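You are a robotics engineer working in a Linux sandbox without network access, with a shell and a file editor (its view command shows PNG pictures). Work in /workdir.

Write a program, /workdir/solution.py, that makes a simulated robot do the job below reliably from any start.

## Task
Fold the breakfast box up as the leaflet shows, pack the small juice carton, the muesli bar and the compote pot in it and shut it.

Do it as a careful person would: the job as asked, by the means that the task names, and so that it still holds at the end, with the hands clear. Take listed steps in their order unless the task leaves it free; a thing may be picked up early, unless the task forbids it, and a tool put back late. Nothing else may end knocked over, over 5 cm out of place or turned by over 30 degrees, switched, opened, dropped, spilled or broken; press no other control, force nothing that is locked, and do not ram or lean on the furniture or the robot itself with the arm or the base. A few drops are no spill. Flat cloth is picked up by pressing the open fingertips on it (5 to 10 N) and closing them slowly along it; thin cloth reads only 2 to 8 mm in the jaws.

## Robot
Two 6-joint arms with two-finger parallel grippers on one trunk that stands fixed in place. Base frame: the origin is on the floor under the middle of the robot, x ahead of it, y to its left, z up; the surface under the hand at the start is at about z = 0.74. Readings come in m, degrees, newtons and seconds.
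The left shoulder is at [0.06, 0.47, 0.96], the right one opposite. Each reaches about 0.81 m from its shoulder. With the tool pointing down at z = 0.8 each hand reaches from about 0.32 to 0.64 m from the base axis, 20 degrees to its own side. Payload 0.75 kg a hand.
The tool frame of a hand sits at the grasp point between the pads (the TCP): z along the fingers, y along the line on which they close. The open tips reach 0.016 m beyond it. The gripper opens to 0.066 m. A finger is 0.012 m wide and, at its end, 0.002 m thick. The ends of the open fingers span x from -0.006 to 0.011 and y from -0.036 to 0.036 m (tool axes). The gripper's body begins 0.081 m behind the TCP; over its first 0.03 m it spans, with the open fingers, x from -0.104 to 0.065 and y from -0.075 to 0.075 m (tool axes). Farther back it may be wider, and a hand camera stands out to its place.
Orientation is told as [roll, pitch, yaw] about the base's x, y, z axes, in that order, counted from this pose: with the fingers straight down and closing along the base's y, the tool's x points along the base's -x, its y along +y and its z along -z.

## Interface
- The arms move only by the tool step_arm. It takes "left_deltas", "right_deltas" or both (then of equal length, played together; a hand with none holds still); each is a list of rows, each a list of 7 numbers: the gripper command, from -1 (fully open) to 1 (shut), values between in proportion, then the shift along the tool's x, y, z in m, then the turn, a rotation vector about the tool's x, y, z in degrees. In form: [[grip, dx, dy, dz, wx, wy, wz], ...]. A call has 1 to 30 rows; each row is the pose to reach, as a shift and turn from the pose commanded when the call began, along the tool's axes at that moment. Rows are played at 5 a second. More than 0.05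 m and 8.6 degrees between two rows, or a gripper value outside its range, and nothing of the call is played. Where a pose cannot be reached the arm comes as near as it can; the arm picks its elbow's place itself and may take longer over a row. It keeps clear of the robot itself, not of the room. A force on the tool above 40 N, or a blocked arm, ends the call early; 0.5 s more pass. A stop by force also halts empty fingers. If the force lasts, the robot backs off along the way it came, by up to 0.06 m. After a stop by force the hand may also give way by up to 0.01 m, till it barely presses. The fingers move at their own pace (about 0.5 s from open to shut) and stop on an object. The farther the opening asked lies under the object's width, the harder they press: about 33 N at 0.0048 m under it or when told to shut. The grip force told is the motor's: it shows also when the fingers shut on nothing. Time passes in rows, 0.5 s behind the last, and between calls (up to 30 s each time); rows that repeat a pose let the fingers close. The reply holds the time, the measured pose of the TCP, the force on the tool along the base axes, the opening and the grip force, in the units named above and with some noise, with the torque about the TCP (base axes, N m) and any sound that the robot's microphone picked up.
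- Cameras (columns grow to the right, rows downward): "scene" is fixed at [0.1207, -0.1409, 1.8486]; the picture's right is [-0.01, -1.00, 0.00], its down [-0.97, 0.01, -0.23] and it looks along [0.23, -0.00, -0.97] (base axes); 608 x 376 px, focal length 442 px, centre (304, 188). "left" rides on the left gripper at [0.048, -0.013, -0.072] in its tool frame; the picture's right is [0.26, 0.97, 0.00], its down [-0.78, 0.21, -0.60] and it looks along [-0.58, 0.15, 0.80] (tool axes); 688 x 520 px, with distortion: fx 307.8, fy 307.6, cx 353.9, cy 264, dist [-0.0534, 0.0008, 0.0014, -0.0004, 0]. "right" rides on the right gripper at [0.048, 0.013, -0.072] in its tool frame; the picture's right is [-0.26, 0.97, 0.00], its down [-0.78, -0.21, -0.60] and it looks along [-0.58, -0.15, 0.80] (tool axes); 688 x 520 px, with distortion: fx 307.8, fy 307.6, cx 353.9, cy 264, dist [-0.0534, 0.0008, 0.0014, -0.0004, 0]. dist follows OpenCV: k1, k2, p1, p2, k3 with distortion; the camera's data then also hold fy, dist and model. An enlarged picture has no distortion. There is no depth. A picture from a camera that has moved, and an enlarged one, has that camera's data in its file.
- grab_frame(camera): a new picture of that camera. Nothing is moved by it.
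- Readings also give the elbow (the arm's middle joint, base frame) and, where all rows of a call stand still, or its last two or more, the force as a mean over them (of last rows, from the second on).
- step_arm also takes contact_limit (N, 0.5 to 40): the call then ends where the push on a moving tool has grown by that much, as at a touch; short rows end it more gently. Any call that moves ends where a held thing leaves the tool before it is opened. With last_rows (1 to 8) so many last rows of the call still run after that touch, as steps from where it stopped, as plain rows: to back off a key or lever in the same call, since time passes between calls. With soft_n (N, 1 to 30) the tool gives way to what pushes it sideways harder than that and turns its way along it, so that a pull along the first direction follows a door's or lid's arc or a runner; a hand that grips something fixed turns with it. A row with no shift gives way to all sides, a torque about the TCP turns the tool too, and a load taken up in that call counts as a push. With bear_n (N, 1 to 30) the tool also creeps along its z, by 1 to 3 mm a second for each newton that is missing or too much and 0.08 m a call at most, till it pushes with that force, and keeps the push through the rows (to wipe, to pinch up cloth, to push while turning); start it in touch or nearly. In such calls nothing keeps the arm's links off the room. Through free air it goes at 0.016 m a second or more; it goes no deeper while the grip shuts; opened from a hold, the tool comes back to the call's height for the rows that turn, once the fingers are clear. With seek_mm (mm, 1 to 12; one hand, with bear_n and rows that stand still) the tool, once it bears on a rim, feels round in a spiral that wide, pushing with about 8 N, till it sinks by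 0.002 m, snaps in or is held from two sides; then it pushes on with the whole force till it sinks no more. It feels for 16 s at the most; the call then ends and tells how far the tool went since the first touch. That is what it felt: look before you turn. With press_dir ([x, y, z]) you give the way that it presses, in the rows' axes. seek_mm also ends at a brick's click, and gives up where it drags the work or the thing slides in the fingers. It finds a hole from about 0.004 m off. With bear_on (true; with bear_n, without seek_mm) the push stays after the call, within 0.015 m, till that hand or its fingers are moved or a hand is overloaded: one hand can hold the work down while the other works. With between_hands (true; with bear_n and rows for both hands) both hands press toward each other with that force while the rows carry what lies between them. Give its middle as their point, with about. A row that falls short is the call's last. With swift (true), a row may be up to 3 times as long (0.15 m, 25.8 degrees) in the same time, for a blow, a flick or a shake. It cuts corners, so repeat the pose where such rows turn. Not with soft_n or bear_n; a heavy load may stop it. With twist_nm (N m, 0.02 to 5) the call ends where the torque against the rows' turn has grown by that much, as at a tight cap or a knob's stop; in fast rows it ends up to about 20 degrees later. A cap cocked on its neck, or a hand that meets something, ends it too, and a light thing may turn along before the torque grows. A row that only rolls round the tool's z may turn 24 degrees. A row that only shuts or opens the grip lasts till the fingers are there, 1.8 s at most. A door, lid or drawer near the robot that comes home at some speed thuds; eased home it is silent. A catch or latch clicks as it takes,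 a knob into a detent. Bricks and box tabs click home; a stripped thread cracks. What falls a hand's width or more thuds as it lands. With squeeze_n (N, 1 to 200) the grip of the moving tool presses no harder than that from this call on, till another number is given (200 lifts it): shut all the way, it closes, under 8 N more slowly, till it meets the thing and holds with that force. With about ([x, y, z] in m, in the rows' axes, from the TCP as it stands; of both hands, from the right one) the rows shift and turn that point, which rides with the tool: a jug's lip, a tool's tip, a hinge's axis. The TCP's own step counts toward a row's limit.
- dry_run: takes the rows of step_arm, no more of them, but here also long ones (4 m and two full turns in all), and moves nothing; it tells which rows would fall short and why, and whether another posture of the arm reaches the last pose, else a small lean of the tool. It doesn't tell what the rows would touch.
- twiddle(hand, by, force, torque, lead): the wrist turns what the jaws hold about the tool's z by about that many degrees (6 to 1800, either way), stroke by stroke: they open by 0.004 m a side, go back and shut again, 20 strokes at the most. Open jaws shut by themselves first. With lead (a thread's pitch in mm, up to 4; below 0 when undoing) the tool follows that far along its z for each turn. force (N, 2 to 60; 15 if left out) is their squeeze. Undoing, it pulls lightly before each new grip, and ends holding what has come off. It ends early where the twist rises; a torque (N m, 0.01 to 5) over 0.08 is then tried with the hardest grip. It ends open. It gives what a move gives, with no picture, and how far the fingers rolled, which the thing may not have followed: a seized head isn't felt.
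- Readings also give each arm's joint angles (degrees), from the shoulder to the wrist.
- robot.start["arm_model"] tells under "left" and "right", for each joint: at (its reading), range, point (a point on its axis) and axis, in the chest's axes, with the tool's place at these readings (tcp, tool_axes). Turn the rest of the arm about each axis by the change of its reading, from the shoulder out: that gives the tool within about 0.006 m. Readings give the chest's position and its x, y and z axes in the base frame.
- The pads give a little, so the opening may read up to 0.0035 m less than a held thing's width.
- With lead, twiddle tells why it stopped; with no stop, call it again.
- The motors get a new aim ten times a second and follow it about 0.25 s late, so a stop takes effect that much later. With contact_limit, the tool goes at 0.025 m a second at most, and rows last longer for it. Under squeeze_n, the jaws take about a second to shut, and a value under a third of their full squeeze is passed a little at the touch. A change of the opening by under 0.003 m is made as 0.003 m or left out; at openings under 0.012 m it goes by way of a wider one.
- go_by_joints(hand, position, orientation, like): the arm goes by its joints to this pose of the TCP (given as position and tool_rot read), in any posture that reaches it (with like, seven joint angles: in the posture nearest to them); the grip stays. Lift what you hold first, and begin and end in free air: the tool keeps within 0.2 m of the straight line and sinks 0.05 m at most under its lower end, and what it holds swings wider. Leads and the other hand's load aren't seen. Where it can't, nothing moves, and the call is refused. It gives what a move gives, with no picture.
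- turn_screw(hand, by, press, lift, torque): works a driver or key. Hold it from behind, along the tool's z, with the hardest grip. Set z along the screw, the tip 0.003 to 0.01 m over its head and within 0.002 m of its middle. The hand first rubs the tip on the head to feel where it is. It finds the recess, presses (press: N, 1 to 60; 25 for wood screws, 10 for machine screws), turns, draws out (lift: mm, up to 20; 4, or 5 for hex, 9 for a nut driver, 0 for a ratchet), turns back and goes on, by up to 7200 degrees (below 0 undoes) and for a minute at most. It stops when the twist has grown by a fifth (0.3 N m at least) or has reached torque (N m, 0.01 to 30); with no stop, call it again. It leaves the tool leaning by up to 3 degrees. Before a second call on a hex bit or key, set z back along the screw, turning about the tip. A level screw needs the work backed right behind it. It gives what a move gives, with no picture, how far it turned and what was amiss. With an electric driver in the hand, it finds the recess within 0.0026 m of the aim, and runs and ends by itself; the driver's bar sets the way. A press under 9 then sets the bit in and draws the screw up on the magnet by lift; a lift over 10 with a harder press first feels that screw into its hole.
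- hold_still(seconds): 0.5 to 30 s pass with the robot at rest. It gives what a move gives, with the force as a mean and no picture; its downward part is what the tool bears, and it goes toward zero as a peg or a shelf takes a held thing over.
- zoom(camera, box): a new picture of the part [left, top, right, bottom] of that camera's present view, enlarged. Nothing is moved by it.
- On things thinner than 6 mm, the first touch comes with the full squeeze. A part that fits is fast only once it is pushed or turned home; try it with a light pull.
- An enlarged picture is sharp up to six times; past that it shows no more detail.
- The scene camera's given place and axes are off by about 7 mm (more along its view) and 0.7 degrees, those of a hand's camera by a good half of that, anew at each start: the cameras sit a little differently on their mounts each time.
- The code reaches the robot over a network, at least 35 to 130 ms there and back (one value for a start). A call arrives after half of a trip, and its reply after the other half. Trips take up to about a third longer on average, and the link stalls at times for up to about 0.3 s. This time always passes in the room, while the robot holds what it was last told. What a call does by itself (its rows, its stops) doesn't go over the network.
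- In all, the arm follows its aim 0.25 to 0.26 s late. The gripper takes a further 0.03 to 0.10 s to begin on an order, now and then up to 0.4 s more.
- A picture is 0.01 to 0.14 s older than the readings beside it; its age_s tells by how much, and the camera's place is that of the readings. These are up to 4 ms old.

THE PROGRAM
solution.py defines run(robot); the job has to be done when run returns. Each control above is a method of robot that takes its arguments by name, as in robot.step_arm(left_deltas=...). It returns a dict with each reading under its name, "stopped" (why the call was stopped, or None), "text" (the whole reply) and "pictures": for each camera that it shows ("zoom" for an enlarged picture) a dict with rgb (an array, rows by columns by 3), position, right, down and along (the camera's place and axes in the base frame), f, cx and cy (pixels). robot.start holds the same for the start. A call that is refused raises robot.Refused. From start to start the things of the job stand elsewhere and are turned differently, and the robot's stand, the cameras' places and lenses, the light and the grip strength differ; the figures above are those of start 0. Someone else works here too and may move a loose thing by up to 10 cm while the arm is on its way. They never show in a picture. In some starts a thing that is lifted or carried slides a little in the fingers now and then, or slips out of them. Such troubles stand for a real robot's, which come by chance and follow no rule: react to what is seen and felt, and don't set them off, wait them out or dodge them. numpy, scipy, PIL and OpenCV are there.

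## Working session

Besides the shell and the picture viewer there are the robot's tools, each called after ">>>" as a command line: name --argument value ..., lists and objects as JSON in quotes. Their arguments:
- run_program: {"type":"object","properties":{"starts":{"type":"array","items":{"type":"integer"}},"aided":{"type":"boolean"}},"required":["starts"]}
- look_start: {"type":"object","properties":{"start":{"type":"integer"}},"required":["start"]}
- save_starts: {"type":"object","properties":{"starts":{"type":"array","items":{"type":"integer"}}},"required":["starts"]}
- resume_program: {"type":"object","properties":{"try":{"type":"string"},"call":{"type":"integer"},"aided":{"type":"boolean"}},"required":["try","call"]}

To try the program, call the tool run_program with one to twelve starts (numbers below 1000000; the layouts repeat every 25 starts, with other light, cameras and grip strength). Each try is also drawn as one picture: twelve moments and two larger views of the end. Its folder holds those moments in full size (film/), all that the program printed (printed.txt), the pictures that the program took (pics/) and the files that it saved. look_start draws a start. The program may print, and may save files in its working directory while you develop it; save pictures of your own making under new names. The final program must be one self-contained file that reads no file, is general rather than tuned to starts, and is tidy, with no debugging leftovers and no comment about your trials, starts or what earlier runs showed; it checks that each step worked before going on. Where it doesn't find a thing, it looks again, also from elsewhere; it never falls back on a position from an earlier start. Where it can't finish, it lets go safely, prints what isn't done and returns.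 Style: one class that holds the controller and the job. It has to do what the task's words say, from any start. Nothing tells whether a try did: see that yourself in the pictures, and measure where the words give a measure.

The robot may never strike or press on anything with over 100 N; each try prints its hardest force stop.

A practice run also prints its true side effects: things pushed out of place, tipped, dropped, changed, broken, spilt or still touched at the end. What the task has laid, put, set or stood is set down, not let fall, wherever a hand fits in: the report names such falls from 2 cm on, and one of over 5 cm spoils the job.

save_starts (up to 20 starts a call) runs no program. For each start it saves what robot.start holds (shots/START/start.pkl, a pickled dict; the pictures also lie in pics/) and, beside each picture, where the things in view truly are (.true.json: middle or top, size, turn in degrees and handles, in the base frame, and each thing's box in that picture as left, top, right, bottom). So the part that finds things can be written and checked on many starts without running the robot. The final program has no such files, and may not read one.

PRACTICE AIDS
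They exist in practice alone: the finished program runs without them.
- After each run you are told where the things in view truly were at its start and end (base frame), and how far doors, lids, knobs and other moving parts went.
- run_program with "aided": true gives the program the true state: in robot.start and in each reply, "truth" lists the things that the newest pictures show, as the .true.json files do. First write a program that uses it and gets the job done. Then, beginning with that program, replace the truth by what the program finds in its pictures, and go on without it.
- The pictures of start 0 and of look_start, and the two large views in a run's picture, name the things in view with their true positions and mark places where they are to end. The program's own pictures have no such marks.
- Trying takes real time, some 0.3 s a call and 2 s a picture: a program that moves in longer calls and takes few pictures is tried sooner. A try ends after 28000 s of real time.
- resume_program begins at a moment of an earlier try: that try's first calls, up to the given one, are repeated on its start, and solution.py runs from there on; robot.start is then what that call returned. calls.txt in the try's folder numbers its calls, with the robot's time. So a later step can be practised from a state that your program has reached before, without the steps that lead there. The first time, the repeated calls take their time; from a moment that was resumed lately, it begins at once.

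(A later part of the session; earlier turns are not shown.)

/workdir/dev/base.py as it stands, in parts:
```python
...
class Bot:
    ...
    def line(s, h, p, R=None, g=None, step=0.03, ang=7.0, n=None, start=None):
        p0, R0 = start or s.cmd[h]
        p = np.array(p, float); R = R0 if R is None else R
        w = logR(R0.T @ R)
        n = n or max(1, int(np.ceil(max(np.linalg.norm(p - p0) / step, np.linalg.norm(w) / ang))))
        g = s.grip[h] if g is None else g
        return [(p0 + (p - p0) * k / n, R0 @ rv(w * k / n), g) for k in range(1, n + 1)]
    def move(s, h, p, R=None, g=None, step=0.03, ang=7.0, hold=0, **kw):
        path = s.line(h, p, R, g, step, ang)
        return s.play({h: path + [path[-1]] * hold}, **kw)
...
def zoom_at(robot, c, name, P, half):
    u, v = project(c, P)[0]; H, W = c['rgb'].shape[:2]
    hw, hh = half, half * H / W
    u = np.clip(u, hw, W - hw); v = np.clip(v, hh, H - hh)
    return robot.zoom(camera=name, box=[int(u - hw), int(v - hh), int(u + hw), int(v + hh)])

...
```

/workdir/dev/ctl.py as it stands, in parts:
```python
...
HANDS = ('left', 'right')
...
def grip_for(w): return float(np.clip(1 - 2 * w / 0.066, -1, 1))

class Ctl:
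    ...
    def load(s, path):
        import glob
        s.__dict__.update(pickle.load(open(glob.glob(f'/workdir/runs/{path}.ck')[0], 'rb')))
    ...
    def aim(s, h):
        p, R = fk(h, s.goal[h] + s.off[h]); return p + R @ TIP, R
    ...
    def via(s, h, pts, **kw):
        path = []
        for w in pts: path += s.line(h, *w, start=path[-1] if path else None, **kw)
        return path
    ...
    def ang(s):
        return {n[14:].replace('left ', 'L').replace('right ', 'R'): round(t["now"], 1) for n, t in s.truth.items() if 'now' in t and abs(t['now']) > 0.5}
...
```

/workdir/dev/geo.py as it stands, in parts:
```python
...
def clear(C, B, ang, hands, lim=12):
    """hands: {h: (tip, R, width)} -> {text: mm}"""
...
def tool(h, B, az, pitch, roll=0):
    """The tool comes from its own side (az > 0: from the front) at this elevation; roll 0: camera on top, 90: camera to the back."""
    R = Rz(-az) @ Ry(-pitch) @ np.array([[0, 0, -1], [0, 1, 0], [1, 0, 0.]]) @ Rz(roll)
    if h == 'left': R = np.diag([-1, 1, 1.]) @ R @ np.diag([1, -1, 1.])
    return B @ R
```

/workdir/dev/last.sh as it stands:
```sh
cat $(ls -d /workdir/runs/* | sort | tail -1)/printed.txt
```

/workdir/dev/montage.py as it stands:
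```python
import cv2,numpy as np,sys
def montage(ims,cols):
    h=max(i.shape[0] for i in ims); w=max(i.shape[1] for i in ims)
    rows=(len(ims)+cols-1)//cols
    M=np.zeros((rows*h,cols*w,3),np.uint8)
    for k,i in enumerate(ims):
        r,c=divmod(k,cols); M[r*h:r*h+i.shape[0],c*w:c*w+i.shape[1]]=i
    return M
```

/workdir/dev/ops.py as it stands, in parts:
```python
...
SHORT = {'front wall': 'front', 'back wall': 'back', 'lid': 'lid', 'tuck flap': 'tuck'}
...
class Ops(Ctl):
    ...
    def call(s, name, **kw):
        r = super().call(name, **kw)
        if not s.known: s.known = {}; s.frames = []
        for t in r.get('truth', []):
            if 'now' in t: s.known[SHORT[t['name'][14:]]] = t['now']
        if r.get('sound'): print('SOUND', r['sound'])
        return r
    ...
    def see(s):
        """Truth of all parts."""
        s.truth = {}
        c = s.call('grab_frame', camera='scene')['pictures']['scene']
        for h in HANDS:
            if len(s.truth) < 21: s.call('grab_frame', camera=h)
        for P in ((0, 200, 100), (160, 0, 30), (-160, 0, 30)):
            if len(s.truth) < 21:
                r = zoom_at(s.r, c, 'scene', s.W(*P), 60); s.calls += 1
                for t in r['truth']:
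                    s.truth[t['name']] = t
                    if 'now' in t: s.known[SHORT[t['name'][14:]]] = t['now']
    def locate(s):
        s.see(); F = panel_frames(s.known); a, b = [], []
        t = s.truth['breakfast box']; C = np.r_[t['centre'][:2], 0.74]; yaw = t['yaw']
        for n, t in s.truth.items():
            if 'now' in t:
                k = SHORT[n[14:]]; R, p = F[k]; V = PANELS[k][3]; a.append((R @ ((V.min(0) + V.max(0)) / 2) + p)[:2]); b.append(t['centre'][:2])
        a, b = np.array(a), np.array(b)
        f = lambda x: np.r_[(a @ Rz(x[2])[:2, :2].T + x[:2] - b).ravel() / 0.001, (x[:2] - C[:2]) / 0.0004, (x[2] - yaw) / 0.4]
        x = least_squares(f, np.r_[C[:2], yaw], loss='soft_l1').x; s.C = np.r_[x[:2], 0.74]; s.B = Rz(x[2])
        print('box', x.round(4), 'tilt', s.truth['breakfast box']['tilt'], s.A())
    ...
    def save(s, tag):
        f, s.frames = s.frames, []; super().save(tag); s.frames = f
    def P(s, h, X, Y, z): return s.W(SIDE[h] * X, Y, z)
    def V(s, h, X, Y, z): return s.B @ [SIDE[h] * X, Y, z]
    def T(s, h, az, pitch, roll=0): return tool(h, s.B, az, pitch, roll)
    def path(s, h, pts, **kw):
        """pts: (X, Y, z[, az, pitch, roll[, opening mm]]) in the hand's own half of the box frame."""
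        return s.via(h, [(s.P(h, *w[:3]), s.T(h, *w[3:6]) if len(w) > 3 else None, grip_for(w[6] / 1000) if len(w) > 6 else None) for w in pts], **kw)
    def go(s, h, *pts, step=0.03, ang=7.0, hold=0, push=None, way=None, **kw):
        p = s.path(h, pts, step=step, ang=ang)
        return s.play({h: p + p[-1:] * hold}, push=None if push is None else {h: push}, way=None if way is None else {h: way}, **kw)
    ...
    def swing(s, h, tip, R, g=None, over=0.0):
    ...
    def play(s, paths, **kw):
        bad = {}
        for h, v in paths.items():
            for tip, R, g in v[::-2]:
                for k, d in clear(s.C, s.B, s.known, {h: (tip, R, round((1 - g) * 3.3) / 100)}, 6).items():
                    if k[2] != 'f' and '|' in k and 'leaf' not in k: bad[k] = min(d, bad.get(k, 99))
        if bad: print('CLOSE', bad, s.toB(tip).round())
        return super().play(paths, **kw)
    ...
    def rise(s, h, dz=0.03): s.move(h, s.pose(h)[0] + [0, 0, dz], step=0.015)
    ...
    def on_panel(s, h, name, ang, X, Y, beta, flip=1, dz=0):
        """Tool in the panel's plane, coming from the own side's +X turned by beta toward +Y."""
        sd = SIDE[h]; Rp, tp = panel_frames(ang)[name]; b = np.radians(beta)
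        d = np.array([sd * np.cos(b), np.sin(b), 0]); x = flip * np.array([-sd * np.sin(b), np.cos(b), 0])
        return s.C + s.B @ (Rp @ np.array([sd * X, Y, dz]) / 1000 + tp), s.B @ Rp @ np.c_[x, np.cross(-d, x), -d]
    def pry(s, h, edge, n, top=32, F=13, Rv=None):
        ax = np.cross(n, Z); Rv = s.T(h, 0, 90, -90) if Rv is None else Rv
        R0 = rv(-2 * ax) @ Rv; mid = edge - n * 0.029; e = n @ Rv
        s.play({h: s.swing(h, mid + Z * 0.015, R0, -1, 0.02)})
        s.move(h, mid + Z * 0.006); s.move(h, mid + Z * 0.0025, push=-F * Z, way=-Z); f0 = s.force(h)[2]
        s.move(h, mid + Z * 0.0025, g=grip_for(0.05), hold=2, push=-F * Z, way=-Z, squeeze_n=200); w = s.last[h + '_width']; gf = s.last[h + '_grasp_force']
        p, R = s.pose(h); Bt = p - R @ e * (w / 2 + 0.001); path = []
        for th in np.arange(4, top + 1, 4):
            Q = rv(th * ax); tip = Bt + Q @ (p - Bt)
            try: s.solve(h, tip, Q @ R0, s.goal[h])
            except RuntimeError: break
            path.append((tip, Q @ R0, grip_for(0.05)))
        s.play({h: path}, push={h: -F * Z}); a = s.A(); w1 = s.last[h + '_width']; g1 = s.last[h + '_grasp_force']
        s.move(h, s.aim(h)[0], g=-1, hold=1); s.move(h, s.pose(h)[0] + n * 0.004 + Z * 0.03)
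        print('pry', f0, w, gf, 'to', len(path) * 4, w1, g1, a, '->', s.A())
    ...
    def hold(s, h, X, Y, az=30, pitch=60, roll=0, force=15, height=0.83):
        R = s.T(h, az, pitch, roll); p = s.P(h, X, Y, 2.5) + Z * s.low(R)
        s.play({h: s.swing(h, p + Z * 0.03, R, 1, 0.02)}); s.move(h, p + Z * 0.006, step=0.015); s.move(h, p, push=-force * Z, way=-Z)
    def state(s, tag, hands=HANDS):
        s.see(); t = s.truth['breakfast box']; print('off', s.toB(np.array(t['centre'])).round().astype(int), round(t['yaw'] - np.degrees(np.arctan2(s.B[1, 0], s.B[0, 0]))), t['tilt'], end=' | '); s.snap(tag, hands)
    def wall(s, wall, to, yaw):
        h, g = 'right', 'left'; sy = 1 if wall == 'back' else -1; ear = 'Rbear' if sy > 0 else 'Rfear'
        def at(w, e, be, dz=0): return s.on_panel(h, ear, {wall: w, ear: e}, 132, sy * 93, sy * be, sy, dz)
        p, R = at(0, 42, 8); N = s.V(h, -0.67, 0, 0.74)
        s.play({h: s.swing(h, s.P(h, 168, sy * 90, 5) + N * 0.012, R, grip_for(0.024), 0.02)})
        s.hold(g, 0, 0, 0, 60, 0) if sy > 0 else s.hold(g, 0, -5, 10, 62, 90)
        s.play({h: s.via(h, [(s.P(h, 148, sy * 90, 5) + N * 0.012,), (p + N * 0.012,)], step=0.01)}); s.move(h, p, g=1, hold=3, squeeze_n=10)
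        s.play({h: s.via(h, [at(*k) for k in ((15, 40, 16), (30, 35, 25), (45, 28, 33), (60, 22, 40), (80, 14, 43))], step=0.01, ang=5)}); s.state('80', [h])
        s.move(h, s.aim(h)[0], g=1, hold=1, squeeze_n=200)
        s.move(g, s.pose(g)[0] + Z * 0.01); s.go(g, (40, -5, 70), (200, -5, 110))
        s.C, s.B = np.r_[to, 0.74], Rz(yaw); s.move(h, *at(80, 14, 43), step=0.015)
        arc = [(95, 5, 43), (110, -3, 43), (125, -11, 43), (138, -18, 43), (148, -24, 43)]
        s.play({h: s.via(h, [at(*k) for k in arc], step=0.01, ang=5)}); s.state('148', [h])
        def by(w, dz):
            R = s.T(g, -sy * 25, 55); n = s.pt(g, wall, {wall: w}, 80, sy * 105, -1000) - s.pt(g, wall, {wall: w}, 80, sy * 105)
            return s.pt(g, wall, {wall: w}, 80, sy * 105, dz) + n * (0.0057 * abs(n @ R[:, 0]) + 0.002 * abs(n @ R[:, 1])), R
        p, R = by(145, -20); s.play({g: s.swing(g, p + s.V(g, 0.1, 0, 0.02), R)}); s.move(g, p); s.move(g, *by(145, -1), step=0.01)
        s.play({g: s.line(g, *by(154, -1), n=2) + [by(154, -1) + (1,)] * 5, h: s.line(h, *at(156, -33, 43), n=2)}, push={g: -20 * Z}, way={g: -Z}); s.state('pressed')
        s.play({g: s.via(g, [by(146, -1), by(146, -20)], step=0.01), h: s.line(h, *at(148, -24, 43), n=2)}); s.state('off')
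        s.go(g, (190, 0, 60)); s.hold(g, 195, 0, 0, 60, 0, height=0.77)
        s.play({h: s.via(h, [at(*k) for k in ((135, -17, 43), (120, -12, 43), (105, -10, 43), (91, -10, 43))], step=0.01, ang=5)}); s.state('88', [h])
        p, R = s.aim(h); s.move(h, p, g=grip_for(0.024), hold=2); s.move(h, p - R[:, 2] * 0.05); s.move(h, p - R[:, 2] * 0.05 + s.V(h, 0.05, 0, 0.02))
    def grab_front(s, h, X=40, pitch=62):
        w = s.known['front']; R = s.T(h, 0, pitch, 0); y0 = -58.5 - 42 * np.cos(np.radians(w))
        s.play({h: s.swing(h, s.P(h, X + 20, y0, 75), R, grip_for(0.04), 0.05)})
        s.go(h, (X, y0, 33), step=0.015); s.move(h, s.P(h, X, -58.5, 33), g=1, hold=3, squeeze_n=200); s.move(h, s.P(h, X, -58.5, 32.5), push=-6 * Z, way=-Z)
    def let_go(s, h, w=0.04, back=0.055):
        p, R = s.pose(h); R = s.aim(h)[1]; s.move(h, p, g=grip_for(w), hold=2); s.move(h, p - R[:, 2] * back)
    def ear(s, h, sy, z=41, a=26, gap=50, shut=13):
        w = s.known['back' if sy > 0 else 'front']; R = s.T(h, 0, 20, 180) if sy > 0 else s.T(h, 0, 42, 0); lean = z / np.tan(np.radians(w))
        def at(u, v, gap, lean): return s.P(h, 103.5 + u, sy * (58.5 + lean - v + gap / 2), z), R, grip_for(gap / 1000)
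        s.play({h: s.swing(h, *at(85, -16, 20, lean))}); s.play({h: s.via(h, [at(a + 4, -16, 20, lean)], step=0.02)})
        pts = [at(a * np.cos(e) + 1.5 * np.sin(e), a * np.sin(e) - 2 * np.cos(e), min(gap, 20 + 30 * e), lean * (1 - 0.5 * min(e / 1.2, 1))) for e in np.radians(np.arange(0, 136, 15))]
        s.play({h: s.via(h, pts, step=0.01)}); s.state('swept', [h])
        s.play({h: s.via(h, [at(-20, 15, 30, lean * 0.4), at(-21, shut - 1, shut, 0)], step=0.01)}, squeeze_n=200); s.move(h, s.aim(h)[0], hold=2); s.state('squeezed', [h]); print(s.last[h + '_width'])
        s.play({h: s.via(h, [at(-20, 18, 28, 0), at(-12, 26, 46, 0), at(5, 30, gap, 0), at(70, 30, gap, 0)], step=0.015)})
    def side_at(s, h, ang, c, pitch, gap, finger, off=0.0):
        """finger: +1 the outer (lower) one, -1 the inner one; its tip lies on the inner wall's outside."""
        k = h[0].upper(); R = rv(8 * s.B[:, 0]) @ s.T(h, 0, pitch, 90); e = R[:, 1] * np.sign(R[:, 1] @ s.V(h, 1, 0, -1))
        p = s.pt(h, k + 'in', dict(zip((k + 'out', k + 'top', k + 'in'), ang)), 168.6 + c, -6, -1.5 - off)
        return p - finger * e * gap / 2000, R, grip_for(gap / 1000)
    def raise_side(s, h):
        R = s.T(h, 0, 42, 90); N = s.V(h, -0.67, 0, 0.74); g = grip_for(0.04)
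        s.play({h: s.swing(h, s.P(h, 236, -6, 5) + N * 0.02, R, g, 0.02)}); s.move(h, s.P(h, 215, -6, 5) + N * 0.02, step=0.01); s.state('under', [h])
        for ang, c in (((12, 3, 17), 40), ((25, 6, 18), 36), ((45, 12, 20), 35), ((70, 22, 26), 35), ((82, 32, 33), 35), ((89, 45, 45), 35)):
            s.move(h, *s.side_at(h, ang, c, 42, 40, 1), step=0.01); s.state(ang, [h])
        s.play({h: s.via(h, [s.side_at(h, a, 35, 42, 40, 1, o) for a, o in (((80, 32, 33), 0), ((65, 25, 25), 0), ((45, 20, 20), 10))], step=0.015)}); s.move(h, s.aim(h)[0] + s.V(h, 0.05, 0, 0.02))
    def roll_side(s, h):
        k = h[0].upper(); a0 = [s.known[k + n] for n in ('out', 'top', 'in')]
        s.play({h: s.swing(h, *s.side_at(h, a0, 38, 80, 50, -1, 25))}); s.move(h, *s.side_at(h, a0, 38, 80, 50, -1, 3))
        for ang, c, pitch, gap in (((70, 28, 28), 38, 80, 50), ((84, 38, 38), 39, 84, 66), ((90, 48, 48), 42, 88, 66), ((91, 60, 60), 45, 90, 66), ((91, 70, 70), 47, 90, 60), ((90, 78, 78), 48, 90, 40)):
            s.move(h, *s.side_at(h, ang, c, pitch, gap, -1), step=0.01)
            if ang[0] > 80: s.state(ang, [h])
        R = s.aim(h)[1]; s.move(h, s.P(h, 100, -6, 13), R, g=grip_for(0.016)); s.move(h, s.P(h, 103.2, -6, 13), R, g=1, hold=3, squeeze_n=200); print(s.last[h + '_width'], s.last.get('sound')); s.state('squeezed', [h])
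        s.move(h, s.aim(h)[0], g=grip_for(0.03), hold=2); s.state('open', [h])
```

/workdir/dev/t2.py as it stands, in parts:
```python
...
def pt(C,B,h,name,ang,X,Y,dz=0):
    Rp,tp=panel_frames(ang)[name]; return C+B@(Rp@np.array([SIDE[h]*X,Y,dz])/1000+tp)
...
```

```bash
cd /workdir/dev; cat > t5.py <<'E'
from t2 import *
B=Rz(-90); C=np.array([0.38,0.0,0.74]); h='right'
oth={'left':(C+B@np.array([-40,-58.5,33])/1000,tool('left',B,0,62,0),0.002)}
for pitch,az,lean,z in ((42,0,25,27),(42,10,15,25),(50,0,22,25),(50,8,15,22),(60,0,20,22)):
  R=rv(lean*B[:,0])@tool(h,B,az,pitch,0); print(pitch,az,lean)
  for X,gap in ((60,66),(52,66),(45,66)):
    p=C+B@np.array([X,0,z])/1000; es=[]
    for k in ('Rbear','Rfear'):
        for e in range(178,90,-2):
            c=clear(C,B,{'back':88,'front':90,k:e},dict(right=(p,R,gap/1000)),0)
            if any(kk.endswith(k) for kk in c): break
        es.append(e)
    c=clear(C,B,{'back':88,'front':90},dict(oth,right=(p,R,gap/1000)),14); c={kk:v for kk,v in c.items() if kk[0]!='l' and not kk.endswith('ear')}
    print('  ',X,es,ik(h,p-R@TIP,R).round(),c)
E
python t5.py
```

```text
42 0 25
   60 [148, 178] [ 44.  37. 117. 138.  31. -10.] {'r.f-|floor': 7, 'r.f-|front': -1, 'r.f-|Rout': 11, 'r.f-b|front': -1, 'r.f-b|Rout': 13, 'r.rail|Rwing': 12, 'r.d405|table': 6, 'r.d405|Rin': 5}
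   52 [150, 178] [ 45.  37. 116. 138.  30. -10.] {'r.f-|floor': 7, 'r.f-|front': -1, 'r.f-|Rout': 12, 'r.f-b|front': -1, 'r.f-b|Rout': 13, 'r.rail|Rwing': 12, 'r.d405|table': 6, 'r.d405|Rin': 5}
   45 [152, 178] [ 45.  37. 115. 138.  29.  -9.] {'r.f+|back': 14, 'r.f+|Rwing': 13, 'r.f+b|back': 14, 'r.f+b|Rwing': 13, 'r.f-|floor': 7, 'r.f-|front': -1, 'r.f-|Rout': 12, 'r.f-b|floor': 13, 'r.f-b|front': -1, 'r.f-b|Rout': 13, 'r.rail|front': 11, 'r.rail|Rwing': 12, 'r.d405|table': 6, 'r.d405|Rin': 5}
42 10 15
   60 [146, 178] [ 44.  37. 118. 141.  30.   2.] {'r.f-|floor': 10, 'r.f-|front': -1, 'r.f-b|front': -1, 'r.d405|table': 1, 'r.d405|Rin': -1}
   52 [150, 178] [ 45.  37. 116. 141.  29.   2.] {'r.f-|floor': 10, 'r.f-|front': -1, 'r.f-b|front': -1, 'r.d405|table': 1, 'r.d405|Rin': -1}
   45 [152, 178] [ 46.  38. 115. 141.  28.   2.] {'r.f-|floor': 10, 'r.f-|front': -1, 'r.f-b|front': -1, 'r.rail|front': 10, 'r.d405|table': 1, 'r.d405|Rtop': 11, 'r.d405|Rin': -1}
50 0 22
   60 [148, 178] [ 46.  34. 115. 130.  18.   2.] {'r.f-|floor': 7, 'r.f-|front': -1, 'r.f-b|front': -1, 'r.rail|Rwing': 13}
   52 [152, 178] [ 47.  35. 113. 130.  17.   3.] {'r.f-|floor': 7, 'r.f-|front': -1, 'r.f-b|front': -1, 'r.rail|Rwing': 13}
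   45 [152, 178] [ 48.  35. 112. 129.  17.   4.] {'r.f-|floor': 7, 'r.f-|front': -1, 'r.f-b|front': -1, 'r.rail|front': 12, 'r.rail|Rwing': 13}
50 8 15
   60 [148, 178] [ 46.  35. 114. 130.  18.  13.] {'r.f-|floor': 8, 'r.f-|front': -1, 'r.f-b|front': -1}
   52 [152, 178] [ 47.  35. 113. 129.  17.  14.] {'r.f-|floor': 8, 'r.f-|front': -1, 'r.f-b|front': -1, 'r.rail|Rwing': 14}
   45 [152, 178] [ 48.  36. 112. 129.  16.  15.] {'r.f-|floor': 8, 'r.f-|front': -1, 'r.f-b|front': -1, 'r.rail|front': 10, 'r.rail|Rwing': 14}
60 0 20
   60 [150, 178] [ 49.  33. 110.  76.   6.  60.] {'r.f-|floor': 6, 'r.f-|front': -1, 'r.f-b|front': -1, 'right LIM [ 49.  33. 110.  76.   6.  60.]': -1000}
   52 [152, 178] [ 50.  34. 108.  67.   6.  69.] {'r.f-|floor': 6, 'r.f-|front': -1, 'r.f-b|front': -1, 'right LIM [ 50.  34. 108.  67.   6.  69.]': -1000}
   45 [152, 178] [ 51.  35. 107.  59.   6.  78.] {'r.f-|floor': 6, 'r.f-|front': -1, 'r.f-b|front': -1, 'r.rail|front': 14, 'right LIM [ 51.  35. 107.  59.   6.  78.]': -1000}
```

```bash
cd /workdir/dev; cat > t5.py <<'E'
from t2 import *
B=Rz(-90); C=np.array([0.38,0.0,0.74]); h='right'
oth={'left':(C+B@np.array([-40,-58.5,33])/1000,tool('left',B,0,62,0),0.002)}
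for sy,o in ((1,-5),(-1,88)):
  out=[]
  for pitch,az,lean,c,z in itertools.product((36,42,48),(25,35,42) if sy>0 else (-15,-8,0),(0,10) if sy>0 else (0,),(30,38),(28,36)):
    k,k2=('Rbear','Rfear')[::sy]; A={'back':88,'front':90,k:158,k2:o}
    R=rv(lean*B[:,0])@tool(h,B,az,pitch,0); p=pt(C,B,h,k,A,103.5+c,sy*(58.5+z),-3)
    cl=clear(C,B,A,dict(right=(p,R,0)),25); cl={kk:v for kk,v in cl.items() if not kk.endswith(k) and not (kk[2:5] in('f+|','f-|') and kk.endswith(('back','front')))}
    out.append((min(cl.values()),pitch,az,lean,c,z,ik(h,p-R@TIP,R).round()[3:],sorted(cl.items(),key=lambda x:x[1])[:3]))
  for x in sorted(out,key=lambda x:-x[0])[:5]: print(sy,*x)
E
python t5.py
```

```text
1 9 42 35 0 30 28 [153.  19.  18.] [('r.cam|Rwing', 9), ('r.rail|Rwing', 10), ('r.f+|lid', 11)]
1 8 36 25 0 30 36 [134.  30.  25.] [('r.f+|Rwing', 8), ('r.f+b|Rwing', 8), ('r.rail|Rwing', 8)]
1 8 36 35 0 30 36 [159.  27.  12.] [('r.d405|Rin', 8), ('r.d405|table', 9), ('r.f+|lid', 12)]
1 8 36 35 0 38 36 [161.  27.  11.] [('r.d405|Rin', 8), ('r.d405|table', 10), ('r.d405|Rtop', 10)]
1 8 42 35 0 30 36 [151.  18.  20.] [('r.rail|Rwing', 8), ('r.cam|Rwing', 9), ('r.f+|lid', 11)]
-1 20 48 -8 0 30 36 [76. 36. 57.] [('r.f-b|front', 20), ('r.rail|Rwing', 21)]
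-1 19 42 -8 0 30 36 [86. 40. 45.] [('r.f-b|front', 19), ('r.rail|Rwing', 21), ('r.d405|table', 24)]
-1 18 42 0 0 30 36 [99. 35. 41.] [('r.f-b|front', 18), ('r.f+b|front', 22), ('r.d405|table', 24)]
-1 18 48 0 0 30 36 [86. 30. 55.] [('r.f-b|front', 18), ('r.f+b|front', 23)]
-1 15 48 -8 0 38 36 [75. 36. 59.] [('r.f-b|front', 15), ('r.rail|Rwing', 16), ('r.f+|Rbear', 23)]
```

```bash
cd /workdir; python - <<'E'
t=open('dev/ops.py').read()
a=t.index("    def ear("); b=t.index("    def side_at")
t=t[:a]+'''    def ear(s, h, sy, top=160):
        wall = 'back' if sy > 0 else 'front'; k = h[0].upper() + wall[0] + 'ear'; w = s.known[wall]
        def at(e, c=None, dz=-3):
            az = np.interp(e, [55, 90, 125, 160], [0, 8, 20, 33] if sy > 0 else [0, 0, 0, -6]); c = c or np.interp(e, [45, 160], [42, 30])
            return s.pt(h, k, {wall: w, k: e}, 103.5 + c, sy * 88, dz), s.T(h, az, 41, 0), 1
        s.play({h: s.swing(h, *at(-18, 85)) if sy > 0 else s.line(h, *at(-18, 85))})
        s.play({h: s.via(h, [at(e) for e in np.linspace(-22, top, 13)], step=0.012)}); s.state('swept', [h])
        s.play({h: s.via(h, [at(e) for e in (145, 130, 115, 100, 85, 70)] + [at(30, 75)], step=0.012)}); s.state('back', [h])
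'''+t[b:]
t=t.replace("s.see(); t = s.truth['breakfast box']; print('off'","t = s.truth['breakfast box']; print('off'")
t=t.replace("    def locate(s):","""    def focus(s, h, X, Y, z):
        c = s.scene; r = zoom_at(s.r, c, 'scene', s.P(h, X, Y, z), 45); s.calls += 1
        print('focus', [SHORT[t['name'][14:]] for t in r['truth'] if 'now' in t])
    def locate(s):""")
t=t.replace("['pictures']['scene']\n        for h in HANDS:","['pictures']['scene']; s.scene = c\n        for h in HANDS:")
t=t.replace("if len(s.truth) < 21","if sum('now' in t for t in s.truth.values()) < 15")
t=t.replace("""        s.go(g, (190, 0, 60)); s.hold(g, 195, 0, 0, 60, 0, height=0.77)
""","""        s.go(g, (200, -10, 70))
""").replace("sy * 105","sy * 101")
t=t.replace("((135, -17, 43), (120, -12, 43), (105, -10, 43), (91, -10, 43))","((135, -17, 43), (120, -12, 43, 91), (105, -10, 43, 89), (91, -10, 43, 87))").replace("def at(w, e, be, dz=0): return s.on_panel(h, ear, {wall: w, ear: e}, 132, sy * 93, sy * be, sy, dz)","def at(w, e, be, Y=93): return s.on_panel(h, ear, {wall: w, ear: e}, 132, sy * Y, sy * be, sy)")
t=t.replace("s.play({h: s.swing(h, mid + Z * 0.015, R0, -1, 0.02)})","s.play({h: s.swing(h, mid + Z * 0.04 + n * 0.04, R0, -1)}); s.move(h, mid + Z * 0.015)")
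t=t.replace("s.P(h, 236, -6, 5) + N * 0.02, R, g, 0.02)})","s.P(h, 270, -15, 25) + N * 0.02, R, g)}); s.move(h, s.P(h, 236, -6, 5) + N * 0.02)")
t=t.replace("s.play({h: s.swing(h, *s.side_at(h, a0, 38, 80, 50, -1, 25))})","s.play({h: s.swing(h, *s.side_at(h, a0, 38, 80, 50, -1, 70))})")
t=t.replace("s.move(h, *s.side_at(h, ang, c, 42, 40, 1), step=0.01); s.state(ang, [h])","s.move(h, *s.side_at(h, ang, c, 42, 40, 1), step=0.01)\n            if ang[0] > 40: s.state(ang, [h])")
open('dev/ops.py','w').write(t)
E
cat > solution.py <<'E'
import sys; sys.path.insert(0,'/workdir/dev')
from ops import *
def run(robot):
    t0=time.time(); s=Ops(robot); s.load('041*/C'); s.locate(); s.go('left',(220,-10,90))
    for h,g in (('left','right'),('right','left')):
        s.grab_front(g)
        if h=='left':
            s.locate(); p,R=s.aim(g); C,B=np.array([0.38,0,0.74]),Rz(-90); s.move(g,C+B@s.B.T@(p-s.C),B@s.B.T@R,step=0.01,ang=3); s.C,s.B=C,B
        s.locate(); s.only=('back','front',h[0].upper()); s.focus(h,150,0,20)
        for sy in (1,-1): s.ear(h,sy)
        s.go(h,(230,-20,90))
        if h=='left': s.let_go(g); s.go(g,(200,-40,120))
    s.save('D'); assert s.known['Rbear']>75
    s.pry(h,s.P(h,226,-10,0),s.V(h,1,0,0),top=36,Rv=s.T(h,0,90,90))
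    s.raise_side(h); s.save('E')
    s.roll_side(h); s.rise(h,0.07); s.state('up',[h]); s.save('F'); print(time.time()-t0)
E
```

```text
(no output)
```

>>> resume_program --try "041_start14" --call 235 --aided true

```text
start 14: the program crashed; ended at 345 s after 46 calls; force stops 0; side effects: takeaway front is still touched; picture: runs/042_start14/film.png
truly, at the start (base frame, m): breakfast box middle [0.292, 0.058, 0.741], turned -88.0 degrees; small juice carton middle [0.486, -0.257, 0.756], turned 114.0 degrees; breakfast box inside top [0.296, 0.058, 0.742], turned -88.0 degrees; muesli bar middle [0.459, 0.269, 0.749], turned 77.0 degrees; compote pot middle [0.666, -0.156, 0.757], turned 39.0 degrees; breakfast box right outer wall middle [0.297, -0.077, 0.741], turned to 0.0 degrees (shut 90.0, open 0.0); breakfast box right wall top middle [0.298, -0.108, 0.741], turned to 0.0 degrees (shut 90.0, open 0.0); breakfast box left outer wall middle [0.288, 0.193, 0.741], turned to 0.0 degrees (shut 90.0, open 0.0); breakfast box right inner wall middle [0.299, -0.139, 0.741], turned to 0.0 degrees (shut 90.0, open 0.0); breakfast box right front ear middle [0.211, -0.074, 0.741], turned to -0.0 degrees (shut 90.0, open 0.0); breakfast box left back ear middle [0.374, 0.19, 0.741], turned to 0.0 degrees (shut 90.0, open 0.0); breakfast box left wall top middle [0.287, 0.224, 0.741], turned to 0.0 degrees (shut 90.0, open 0.0); breakfast box left inner wall middle [0.286, 0.255, 0.741], turned to 0.0 degrees (shut 90.0, open 0.0); breakfast box right back ear middle [0.383, -0.069, 0.741], turned to 0.0 degrees (shut 90.0, open 0.0); breakfast box left front ear middle [0.202, 0.184, 0.741], turned to -0.0 degrees (shut 90.0, open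 0.0); breakfast box back wall middle [0.38, 0.061, 0.741], turned to -0.0 degrees (shut 90.0, open 0.0)
truly, at the end (base frame, m): breakfast box middle [0.382, -0.002, 0.741], turned -91.0 degrees; small juice carton middle [0.298, -0.452, 0.756], turned 0.0 degrees; breakfast box inside top [0.386, -0.002, 0.742], turned -91.0 degrees; muesli bar middle [0.331, 0.45, 0.749], turned -180.0 degrees; compote pot middle [0.442, -0.453, 0.757], turned 18.0 degrees; breakfast box front wall middle [0.324, -0.001, 0.77], turned to 90.2 degrees (shut 90.0, open 0.0); breakfast box left outer wall middle [0.384, 0.133, 0.741], turned to 0.1 degrees (shut 90.0, open 0.0); breakfast box left back ear middle [0.429, 0.107, 0.776], turned to 76.2 degrees (shut 90.0, open 0.0); breakfast box right front ear middle [0.321, -0.13, 0.768], turned to -1.9 degrees (shut 90.0, open 0.0); breakfast box right inner wall middle [0.379, -0.199, 0.741], turned to -0.0 degrees (shut 90.0, open 0.0); breakfast box left wall top middle [0.384, 0.165, 0.741], turned to -0.3 degrees (shut 90.0, open 0.0); breakfast box back wall middle [0.451, -0.003, 0.768], turned to 68.4 degrees (shut 90.0, open 0.0); breakfast box right wall top middle [0.38, -0.168, 0.741], turned to 0.0 degrees (shut 90.0, open 0.0); breakfast box right outer wall middle [0.38, -0.137, 0.741], turned to 0.0 degrees (shut 90.0, open 0.0); breakfast box left inner wall middle [0.385, 0.196, 0.741], turned to 0.3 degrees (shut 90.0, open 0.0); breakfast box right lid wing middle [0.481, -0.122, 0.85], turned to 0.2 degrees (shut 90.0, open 0.0)
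truly, parts that move: breakfast box right outer wall turns from 90 (shut) to 0 (open) degrees: 0 at the start, 0 to 0.9 on the way, 0 at the end; breakfast box right wall top turns from 90 (shut) to 0 (open) degrees: 0 at the start, 0 to 0.1 on the way, 0 at the end; breakfast box left outer wall turns from 90 (shut) to 0 (open) degrees: 0 at the start, -10.3 to 1.3 on the way, 0.1 at the end; breakfast box right inner wall turns from 90 (shut) to 0 (open) degrees: 0 at the start, 0 to 0 on the way, -0 at the end; breakfast box right front ear turns from 90 (shut) to 0 (open) degrees: -0 at the start, -28.8 to 41.8 on the way, -1.9 at the end; breakfast box left back ear turns from 90 (shut) to 0 (open) degrees: 0 at the start, -7.7 to 148.2 on the way, 76.2 at the end; breakfast box left wall top turns from 90 (shut) to 0 (open) degrees: 0 at the start, -0.4 to 3.5 on the way, -0.3 at the end; breakfast box left inner wall turns from 90 (shut) to 0 (open) degrees: 0 at the start, 0 to 5.4 on the way, 0.3 at the end
box [  0.4012  -0.0039 -97.7721] tilt 0 Lbear -8 Lfear -5 Rbear -7 Rfear -2 back 84 front 88
box [  0.4001  -0.0032 -97.8105] tilt 0 Lbear -8 Lfear -5 Rbear -7 Rfear -2 back 83 front 90
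box [  0.3829  -0.0011 -90.6695] tilt 0 Lbear -8 Lfear -5 Rbear -7 Rfear -2 back 83 front 90
focus ['front', 'Rfear', 'Lin', 'Rout', 'Lwing', 'Ltop', 'Lbear', 'back', 'Rtop', 'Lout', 'Rbear', 'lid']
off [ 0 -1  1] 1 0 | swept l[-76  47  31]F[-7 -6  6] Lbear 148 Lfear -5 back 69 front 90
off [ 0 -1  1] 1 0 | back l[-170   28   34]F[ 4  7 -8] Lbear 76 Lfear -5 back 68 front 90
off [ 0 -1  1] 1 0 | swept l[-78 -43  30]F[-7 -6  4] Lbear 76 Lfear 154 back 68 front 90
off [ 0 -1  1] 1 0 | back l[-171  -23   30]F[ 4  6 -9] Lbear 76 Lfear 80 back 68 front 90
box [  0.382   -0.0018 -90.7968] tilt 0 Lbear 76 Lfear 80 back 68 front 90
focus ['front', 'Lout', 'Lbear', 'Rfear', 'Rin', 'Ltop', 'back', 'Rtop', 'Rout', 'Lin', 'Rwing']
CLOSE {'r.d405|table': 2} [223. -40. 111.]
Traceback (most recent call last):
  File "solution.py", line 10, in run
    for sy in (1,-1): s.ear(h,sy)
                      ~~~~~^^^^^^
  File "/workdir/dev/ops.py", line 198, in ear
    s.play({h: s.swing(h, *at(-18, 85)) if sy > 0 else s.line(h, *at(-18, 85))})
    ~~~~~~^^^^^^^^^^^^^^^^^^^^^^^^^^^^^^^^^^^^^^^^^^^^^^^^^^^^^^^^^^^^^^^^^^^^^^
  File "/workdir/dev/ops.py", line 87, in play
    return super().play(paths, **kw)
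           ~~~~~~~~~~~~^^^^^^^^^^^^^
  File "/workdir/dev/ctl.py", line 72, in play
    s.guard(h, tip, R, g); q1 = s.solve(h, tip, R, q); dq = q1 - (q if k or np.abs(qm - q).max() > 1.5 else qm)
    ~~~~~~~^^^^^^^^^^^^^^
  File "/workdir/dev/ctl.py", line 55, in guard
    if n not in ('f+', 'f-') and P[:, 2].min() < 0.744: raise RuntimeError(f'{h} {n} hits table {P[:, 2].min():.3f} at {s.toB(tip).round()}')
                                                        ^^^^^^^^^^^^^^^^^^^^^^^^^^^^^^^^^^^^^^^^^^^^^^^^^^^^^^^^^^^^^^^^^^^^^^^^^^^^^^^^^^^^^
RuntimeError: right d405 hits table 0.742 at [183.  96.  18.]
```

```bash
cd /workdir; sh dev/last.sh | head -c -1900
```

```text
box [  0.4012  -0.0039 -97.7721] tilt 0 Lbear -8 Lfear -5 Rbear -7 Rfear -2 back 84 front 88
box [  0.4001  -0.0032 -97.8105] tilt 0 Lbear -8 Lfear -5 Rbear -7 Rfear -2 back 83 front 90
box [  0.3829  -0.0011 -90.6695] tilt 0 Lbear -8 Lfear -5 Rbear -7 Rfear -2 back 83 front 90
focus ['front', 'Rfear', 'Lin', 'Rout', 'Lwing
```

```bash
cd /workdir; python - <<'E'
t=open('dev/ops.py').read()
a=t.index("    def ear("); b=t.index("    def side_at")
t=t[:a]+'''    def ear(s, h, sy, top=165, wait=1.5):
        wall = 'back' if sy > 0 else 'front'; k = h[0].upper() + wall[0] + 'ear'; w0 = s.known[wall]
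        def at(e, c=None, back=False):
            az = np.interp(e, [55, 90, 125, 160], [0, 5, 12, 22] if sy > 0 else [0, 0, 0, -6]); c = c or np.interp(e, [45, 160], [42, 32])
            w = 90 if sy < 0 else 67 if back else np.interp(e, [0, 40, 90, 150], [w0, 88, 86, 67])
            p = s.pt(h, k, {wall: w, k: e}, 103.5 + c, sy * 86, -3); p[2] = max(p[2], 0.767)
            return p, s.T(h, az, 41, 0), 1
        s.play({h: s.swing(h, *at(-18, 85)) if sy > 0 else s.line(h, *at(-18, 85))})
        s.play({h: s.via(h, [at(e) for e in np.linspace(-22, top, 13)], step=0.012)}); s.call('hold_still', seconds=wait); s.state('swept', [h])
        s.play({h: s.via(h, [at(e, None, 1) for e in (145, 130, 115, 100, 85, 70)] + [at(30, 75, 1)], step=0.012)}); s.state('back', [h])
    def erect(s, h, R):
        s.play({h: s.via(h, [(s.P(h, 200, 20, 125), R, 1), (s.P(h, 185, 135, 120),), (s.P(h, 120, 135, 120),)])})
        s.play({h: s.via(h, [(s.P(h, 120, 55, 125),)], step=0.015)}); s.state('pushed', [h]); s.play({h: s.via(h, [(s.P(h, 120, 95, 125),)], step=0.005)})
        s.go(h, (185, 95, 125), (200, 0, 125)); s.state('erect', [h])
'''+t[b:]
t=t.replace("""        c = s.scene; r = zoom_at(s.r, c, 'scene', s.P(h, X, Y, z), 45); s.calls += 1
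        print('focus', [SHORT[t['name'][14:]] for t in r['truth'] if 'now' in t])""","""        r = s.call('grab_frame', camera=h)
        print('focus', *[SHORT[t['name'][14:]] for t in r['truth'] if 'now' in t])""").replace("def focus(s, h, X, Y, z):","def focus(s, h):")
t=t.replace("*at(-18, 85))})\n","*at(-18, 85))}); s.focus(h)\n")
t=t.replace("-1, 70))}); ","-1, 70))}); s.focus(h); ")
open('dev/ops.py','w').write(t)
E
cat > solution.py <<'E'
import sys; sys.path.insert(0,'/workdir/dev')
from ops import *
def run(robot):
    t0=time.time(); s=Ops(robot); s.load('041*/C'); s.go('left',(220,-10,90))
    for h,g in (('left','right'),('right','left')):
        s.grab_front(g)
        if h=='left':
            p,R=s.aim(g); C,B=np.array([0.38,0,0.74]),Rz(-90); s.move(g,C+B@s.B.T@(p-s.C),B@s.B.T@R,step=0.01,ang=3); s.C,s.B=C,B; s.locate()
        s.only=('back','front',h[0].upper())
        s.ear(h,1); s.ear(h,-1) if h=='right' else s.ear(h,-1,155,20)
        s.go(h,(230,-20,90))
        if h=='left': s.let_go(g); s.go(g,(200,-40,120))
    s.locate(); s.save('D'); assert s.known['Rbear']>75
    s.pry(h,s.P(h,226,-10,0),s.V(h,1,0,0),top=36,Rv=s.T(h,0,90,90))
    s.raise_side(h); s.erect(h,s.T(h,0,20,90)); s.save('E')
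    s.roll_side(h); s.rise(h,0.07); s.state('up',[h]); s.save('F'); print(time.time()-t0)
E
```

```text
(no output)
```

>>> resume_program --try "041_start14" --call 235 --aided true

```text
start 14: the program ran to its end; ended at 490 s after 88 calls; force stops 0; side effects: takeaway front is still touched; picture: runs/043_start14/film.png
truly, at the start (base frame, m): breakfast box middle [0.292, 0.058, 0.741], turned -88.0 degrees; small juice carton middle [0.486, -0.257, 0.756], turned 114.0 degrees; breakfast box inside top [0.296, 0.058, 0.742], turned -88.0 degrees; muesli bar middle [0.459, 0.269, 0.749], turned 77.0 degrees; compote pot middle [0.666, -0.156, 0.757], turned 39.0 degrees; breakfast box right outer wall middle [0.297, -0.077, 0.741], turned to 0.0 degrees (shut 90.0, open 0.0); breakfast box right wall top middle [0.298, -0.108, 0.741], turned to 0.0 degrees (shut 90.0, open 0.0); breakfast box left outer wall middle [0.288, 0.193, 0.741], turned to 0.0 degrees (shut 90.0, open 0.0); breakfast box right inner wall middle [0.299, -0.139, 0.741], turned to 0.0 degrees (shut 90.0, open 0.0); breakfast box right front ear middle [0.211, -0.074, 0.741], turned to -0.0 degrees (shut 90.0, open 0.0); breakfast box left back ear middle [0.374, 0.19, 0.741], turned to 0.0 degrees (shut 90.0, open 0.0); breakfast box left wall top middle [0.287, 0.224, 0.741], turned to 0.0 degrees (shut 90.0, open 0.0); breakfast box left inner wall middle [0.286, 0.255, 0.741], turned to 0.0 degrees (shut 90.0, open 0.0); breakfast box right back ear middle [0.383, -0.069, 0.741], turned to 0.0 degrees (shut 90.0, open 0.0); breakfast box left front ear middle [0.202, 0.184, 0.741], turned to -0.0 degrees (shut 90.0, open 0.0); breakfast box back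 wall middle [0.38, 0.061, 0.741], turned to -0.0 degrees (shut 90.0, open 0.0)
truly, at the end (base frame, m): breakfast box middle [0.383, -0.002, 0.741], turned -91.0 degrees; breakfast box inside top [0.387, -0.002, 0.742], turned -91.0 degrees; muesli bar middle [0.331, 0.45, 0.749], turned -180.0 degrees; compote pot middle [0.442, -0.453, 0.757], turned 18.0 degrees; breakfast box right inner wall middle [0.381, -0.121, 0.805], turned to 73.1 degrees (shut 90.0, open 0.0); breakfast box front wall middle [0.324, -0.001, 0.77], turned to 89.9 degrees (shut 90.0, open 0.0); breakfast box left front ear middle [0.352, 0.101, 0.768], turned to 91.2 degrees (shut 90.0, open 0.0); breakfast box right wall top middle [0.38, -0.145, 0.789], turned to 25.5 degrees (shut 90.0, open 0.0); breakfast box right lid wing middle [0.443, -0.122, 0.858], turned to 1.5 degrees (shut 90.0, open 0.0); breakfast box right back ear middle [0.415, -0.106, 0.77], turned to 88.9 degrees (shut 90.0, open 0.0); breakfast box left back ear middle [0.419, 0.1, 0.77], turned to 91.2 degrees (shut 90.0, open 0.0); breakfast box left outer wall middle [0.385, 0.133, 0.741], turned to 0.2 degrees (shut 90.0, open 0.0); breakfast box back wall middle [0.443, -0.003, 0.77], turned to 87.1 degrees (shut 90.0, open 0.0); breakfast box lid middle [0.446, -0.003, 0.856], turned to 1.4 degrees (shut 90.0, open 0.0); breakfast box left wall top middle [0.386, 0.164, 0.741], turned to -0.3 degrees (shut 90.0, open 0.0); breakfast box left lid wing middle [0.448, 0.116, 0.858], turned to -0.1 degrees (shut 90.0, open 0.0)
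truly, parts that move: breakfast box right outer wall turns from 90 (shut) to 0 (open) degrees: 0 at the start, -0.1 to 90.5 on the way, 51.1 at the end; breakfast box right wall top turns from 90 (shut) to 0 (open) degrees: 0 at the start, -0.8 to 53.6 on the way, 25.5 at the end; breakfast box left outer wall turns from 90 (shut) to 0 (open) degrees: 0 at the start, 0 to 0.3 on the way, 0.2 at the end; breakfast box right inner wall turns from 90 (shut) to 0 (open) degrees: 0 at the start, 0 to 134.1 on the way, 73.1 at the end; breakfast box right front ear turns from 90 (shut) to 0 (open) degrees: -0 at the start, -1.9 to 158 on the way, 88.1 at the end; breakfast box left back ear turns from 90 (shut) to 0 (open) degrees: 0 at the start, -7.6 to 164.3 on the way, 91.2 at the end; breakfast box left wall top turns from 90 (shut) to 0 (open) degrees: 0 at the start, -0.3 to 0 on the way, -0.3 at the end; breakfast box left inner wall turns from 90 (shut) to 0 (open) degrees: 0 at the start, 0 to 0.3 on the way, 0.3 at the end
Lin
CLOSE {'r.rail|Rwing': 6} [173.  94.  27.]
off [ 0 -1  1] 0 0 | swept r[73 59 30]F[ 6 -6  5] Rbear 163 Rfear -2 back 64 front 91
off [ 0 -1  1] 0 0 | back r[170  37  39]F[-4  8 -9] Rbear 91 Rfear -2 back 64 front 90
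focus front Lfear Rfear Rin Rtop Lout Rout Lbear Ltop back Lin Rbear lid
off [ 1 -1  1] 0 0 | swept r[ 77 -41  28]F[ 6 -4  5] Rbear 91 Rfear 158 back 64 front 90
off [ 1 -1  1] 0 0 | back r[170 -23  28]F[-4  6 -9] Rbear 91 Rfear 88 back 64 front 90
box [  0.3818  -0.0028 -91.3952] tilt 0 Rbear 91 Rfear 88 back 64 front 90
CHECKPOINT D call 282
pry 23.1 0.0528 9.9 to 36 0.0515 5.7 Rbear 91 Rfear 88 Rin 35 back 64 front 90 -> Rbear 91 Rfear 88 Rin 9 back 64 front 90
off [0 0 1] 0 0 | under r[204  -5  19]F[ 3 -5  5] Rbear 91 Rfear 88 Rin 10 back 64 front 90
off [0 0 1] 0 0 | (45, 12, 20) r[148  -6  94]F[ 2  1 -8] Rbear 91 Rfear 88 Rin 27 Rout 40 Rtop 10 back 64 front 90
off [0 0 1] 0 0 | (70, 22, 26) r[ 99  -8 105]F[ 7 -6  3] Rbear 91 Rfear 89 Rin 21 Rout 77 Rtop 7 back 64 front 90
off [0 0 1] 0 0 | (82, 32, 33) r[74 -6 97]F[ 8 -7  4] Rbear 92 Rfear 90 Rin 30 Rout 90 Rtop 14 back 64 front 90
off [0 0 1] 0 0 | (89, 45, 45) r[57 -3 82]F[ 8 -6  6] Rbear 92 Rfear 93 Rin 76 Rout 90 Rtop 13 back 64 front 90
off [0 0 3] 0 2 | pushed r[121  57 124]F[-3 11 -7] Rbear 89 Rfear 88 Rin 37 Rout 46 Rtop 10 Rwing 6 back 92 front 92
off [0 0 1] 0 0 | erect r[200   2 124]F[-1  8 -7] Rbear 89 Rfear 88 Rin 37 Rout 46 Rtop 10 back 87 front 90
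CHECKPOINT E call 308
focus front Lfear Rin Lbear Lout Rtop back Ltop Rout Rwing lid Lwing
off [0 0 1] 0 0 | (84, 38, 38) r[107  -4  75]F[ 8 -6  1] Rbear 89 Rfear 89 Rin 57 Rout 86 Rtop 16 back 87 front 90
off [0 0 1] 0 0 | (90, 48, 48) r[94 -4 59]F[11 -6  2] Rbear 90 Rfear 90 Rin 74 Rout 90 Rtop 23 back 87 front 90
off [0 0 1] 0 0 | (91, 60, 60) r[95 -4 41]F[10 -5  4] Rbear 90 Rfear 90 Rin 96 Rout 90 Rtop 25 back 87 front 90
off [0 0 1] 0 0 | (91, 70, 70) r[98 -7 26]F[-3  2  5] Rbear 89 Rfear 89 Rin 114 Rout 87 Rtop 24 back 87 front 90
off [0 0 1] 0 0 | (90, 78, 78) r[99 -7 18]F[-3  2  5] Rbear 90 Rfear 90 Rin 131 Rout 90 Rtop 22 back 87 front 90
0.005 None
off [-1  1  1] 0 0 | squeezed r[103  -4  15]F[-6  4  8] Rbear 90 Rfear 90 Rin 126 Rout 90 Rtop 54 back 87 front 90
off [-1  1  1] 0 0 | open r[103  -7  13]F[-1  0  3] Rbear 90 Rfear 90 Rin 124 Rout 90 Rtop 42 back 87 front 90
off [-1  1  1] 0 0 | up r[102  -9  81]F[ 0  0 -7] Rbear 89 Rfear 88 Rin 73 Rout 51 Rtop 26 back 87 front 90
CHECKPOINT F call 323
671.6373035907745
```

```bash
cd /workdir; sh dev/last.sh | head -c -1900
```

```text
box [  0.383   -0.0019 -91.2987] tilt 0 Lbear -8 Lfear -5 Rbear -7 Rfear -2 back 83 front 90
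focus front Lbear Rfear Lin Ltop Rout Lwing Lout back Rtop Rbear lid
CLOSE {'l.rail|Lwing': 0, 'l.cam|Lwing': -1} [-162.   85.   27.]
off [-1 -1  1] 0 0 | swept l[-73  57  30]F[-6 -7  5] Lbear 164 Lfear -5 back 65 front 90
off [ 0 -1  1] 0 0 | back l[-170   37   39]F[ 3  7 -8] Lbear 91 Lfear -5 back 65 front 90
focus front Lfear Rfear Lin Ltop Lout Rout Rtop back Rbear Lbear Rin
off [ 0 -1  1] 0 0 | swept l[-77 -41  27]F[-6 -6  6] Lbear 91 Lfear 152 back 65 front 90
off [ 0 -1  1] 0 0 | back l[-171  -23   28]F[ 4  6 -8] Lbear 91 Lfear 91 back 65 front 90
focus front Lfear Rbear Rin Rtop Rwing Lout Lbear Rout Ltop back Lin
CLOSE {'r.rail|Rwing': 6} [173.  94.  27.]
off [ 0 -1  1] 0 0 | swept r[73 59 30]F[ 6 -6  5] Rbear 163 Rfear -2 back 64 front 91
off [ 0 -1  1] 0 0 | back r[170  37  39]F[-4  8 -9] Rbear 91 Rfear -2 back 64 front 90
focus front Lfear Rfear Rin Rtop Lout Rout Lbear Ltop back Lin Rbear lid
off [ 1 -1  1] 0 0 | swept r[ 77 -41  28]F[ 6 -4  5] Rbear 91 Rfear 158 back 64 front 90
off [ 1 -1  1] 0 0 | back r[170 -23  28]F[-4  6 -9] Rbear 91 Rfear 88 back 64 front 90
box [  0.3818  -0.0028 -91.3952] tilt 0 Rbear 91 Rfear 88 back 64 front 90
CHECKPOINT D call 282
pry 23.1 0.0528 9.9 to 36 0.0515 5
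```

```bash
cd /workdir
python - <<'E'
t=open('dev/ops.py').read()
a=t.index("        R = s.aim(h)[1]; s.move(h, s.P(h, 100, -6, 13)")
t=t[:a]+'''        R = s.aim(h)[1]; s.move(h, s.P(h, 101, -6, 20), R, g=grip_for(0.016))
        for sq, F in ((6, 10), (12, 20), (200, 25)):
            s.move(h, s.P(h, 103.2, -6, 20), R, g=1, hold=4, squeeze_n=sq); s.state('squeezed', [h])
            s.move(h, s.P(h, 103.2, -6, 12 if sq < 100 else 18), R, step=0.004, push=-F * Z, way=-Z); print(s.last[h + '_width'], s.last[h + '_grasp_force']); s.state('down', [h])
            s.move(h, s.P(h, 102, -6, 12), g=grip_for(0.018), hold=2); s.state('open', [h])
            if sum(s.known[k + n] for n in ('out', 'top', 'in')) > 266: return True
'''
t=t.replace("if ang[0] > 80: s.state(ang, [h])","if ang[1] in (48, 78): s.state(ang, [h])").replace("if ang[0] > 40: s.state(ang, [h])","if ang[0] > 80: s.state(ang, [h])")
t=t.replace("((82, 32, 33), 35), ((89, 45, 45), 35))","((82, 32, 33), 38), ((89, 45, 45), 42))")
t=t.replace("if r.get('sound'): print('SOUND', r['sound'])","for l in r.get('text', '').split('\\n'):\n            if 'sound' in l or 'heard' in l or 'click' in l: print('SOUND', l, [k for k in r if 'sound' in k or 'hear' in k])")
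t=t.replace("for tip, R, g in v[::-2]:","for tip, R, g in v[::-3]:")
open('dev/ops.py','w').write(t)
E
cat > solution.py <<'E'
import sys; sys.path.insert(0,'/workdir/dev')
from ops import *
def run(robot):
    t0=time.time(); s=Ops(robot); s.load('043*/E'); h,g='right','left'
    ok=s.roll_side(h); s.rise(h,0.07); s.state('up',[h]); s.focus(h); s.save('F'); print(time.time()-t0)
    if not ok: return
    s.go(h,(200,-30,110)); s.let_go(g); s.go(g,(200,-40,120)); h,g=g,h
    s.grab_front(g); s.only=('back','front','L'); s.locate()
    s.pry(h,s.P(h,226,-10,0),s.V(h,1,0,0),top=36,Rv=s.T(h,0,90,90)); s.focus(h)
    s.raise_side(h); s.roll_side(h); s.rise(h,0.07); s.only=(); s.locate(); s.save('G'); print(time.time()-t0)
E
```

```text
(no output)
```

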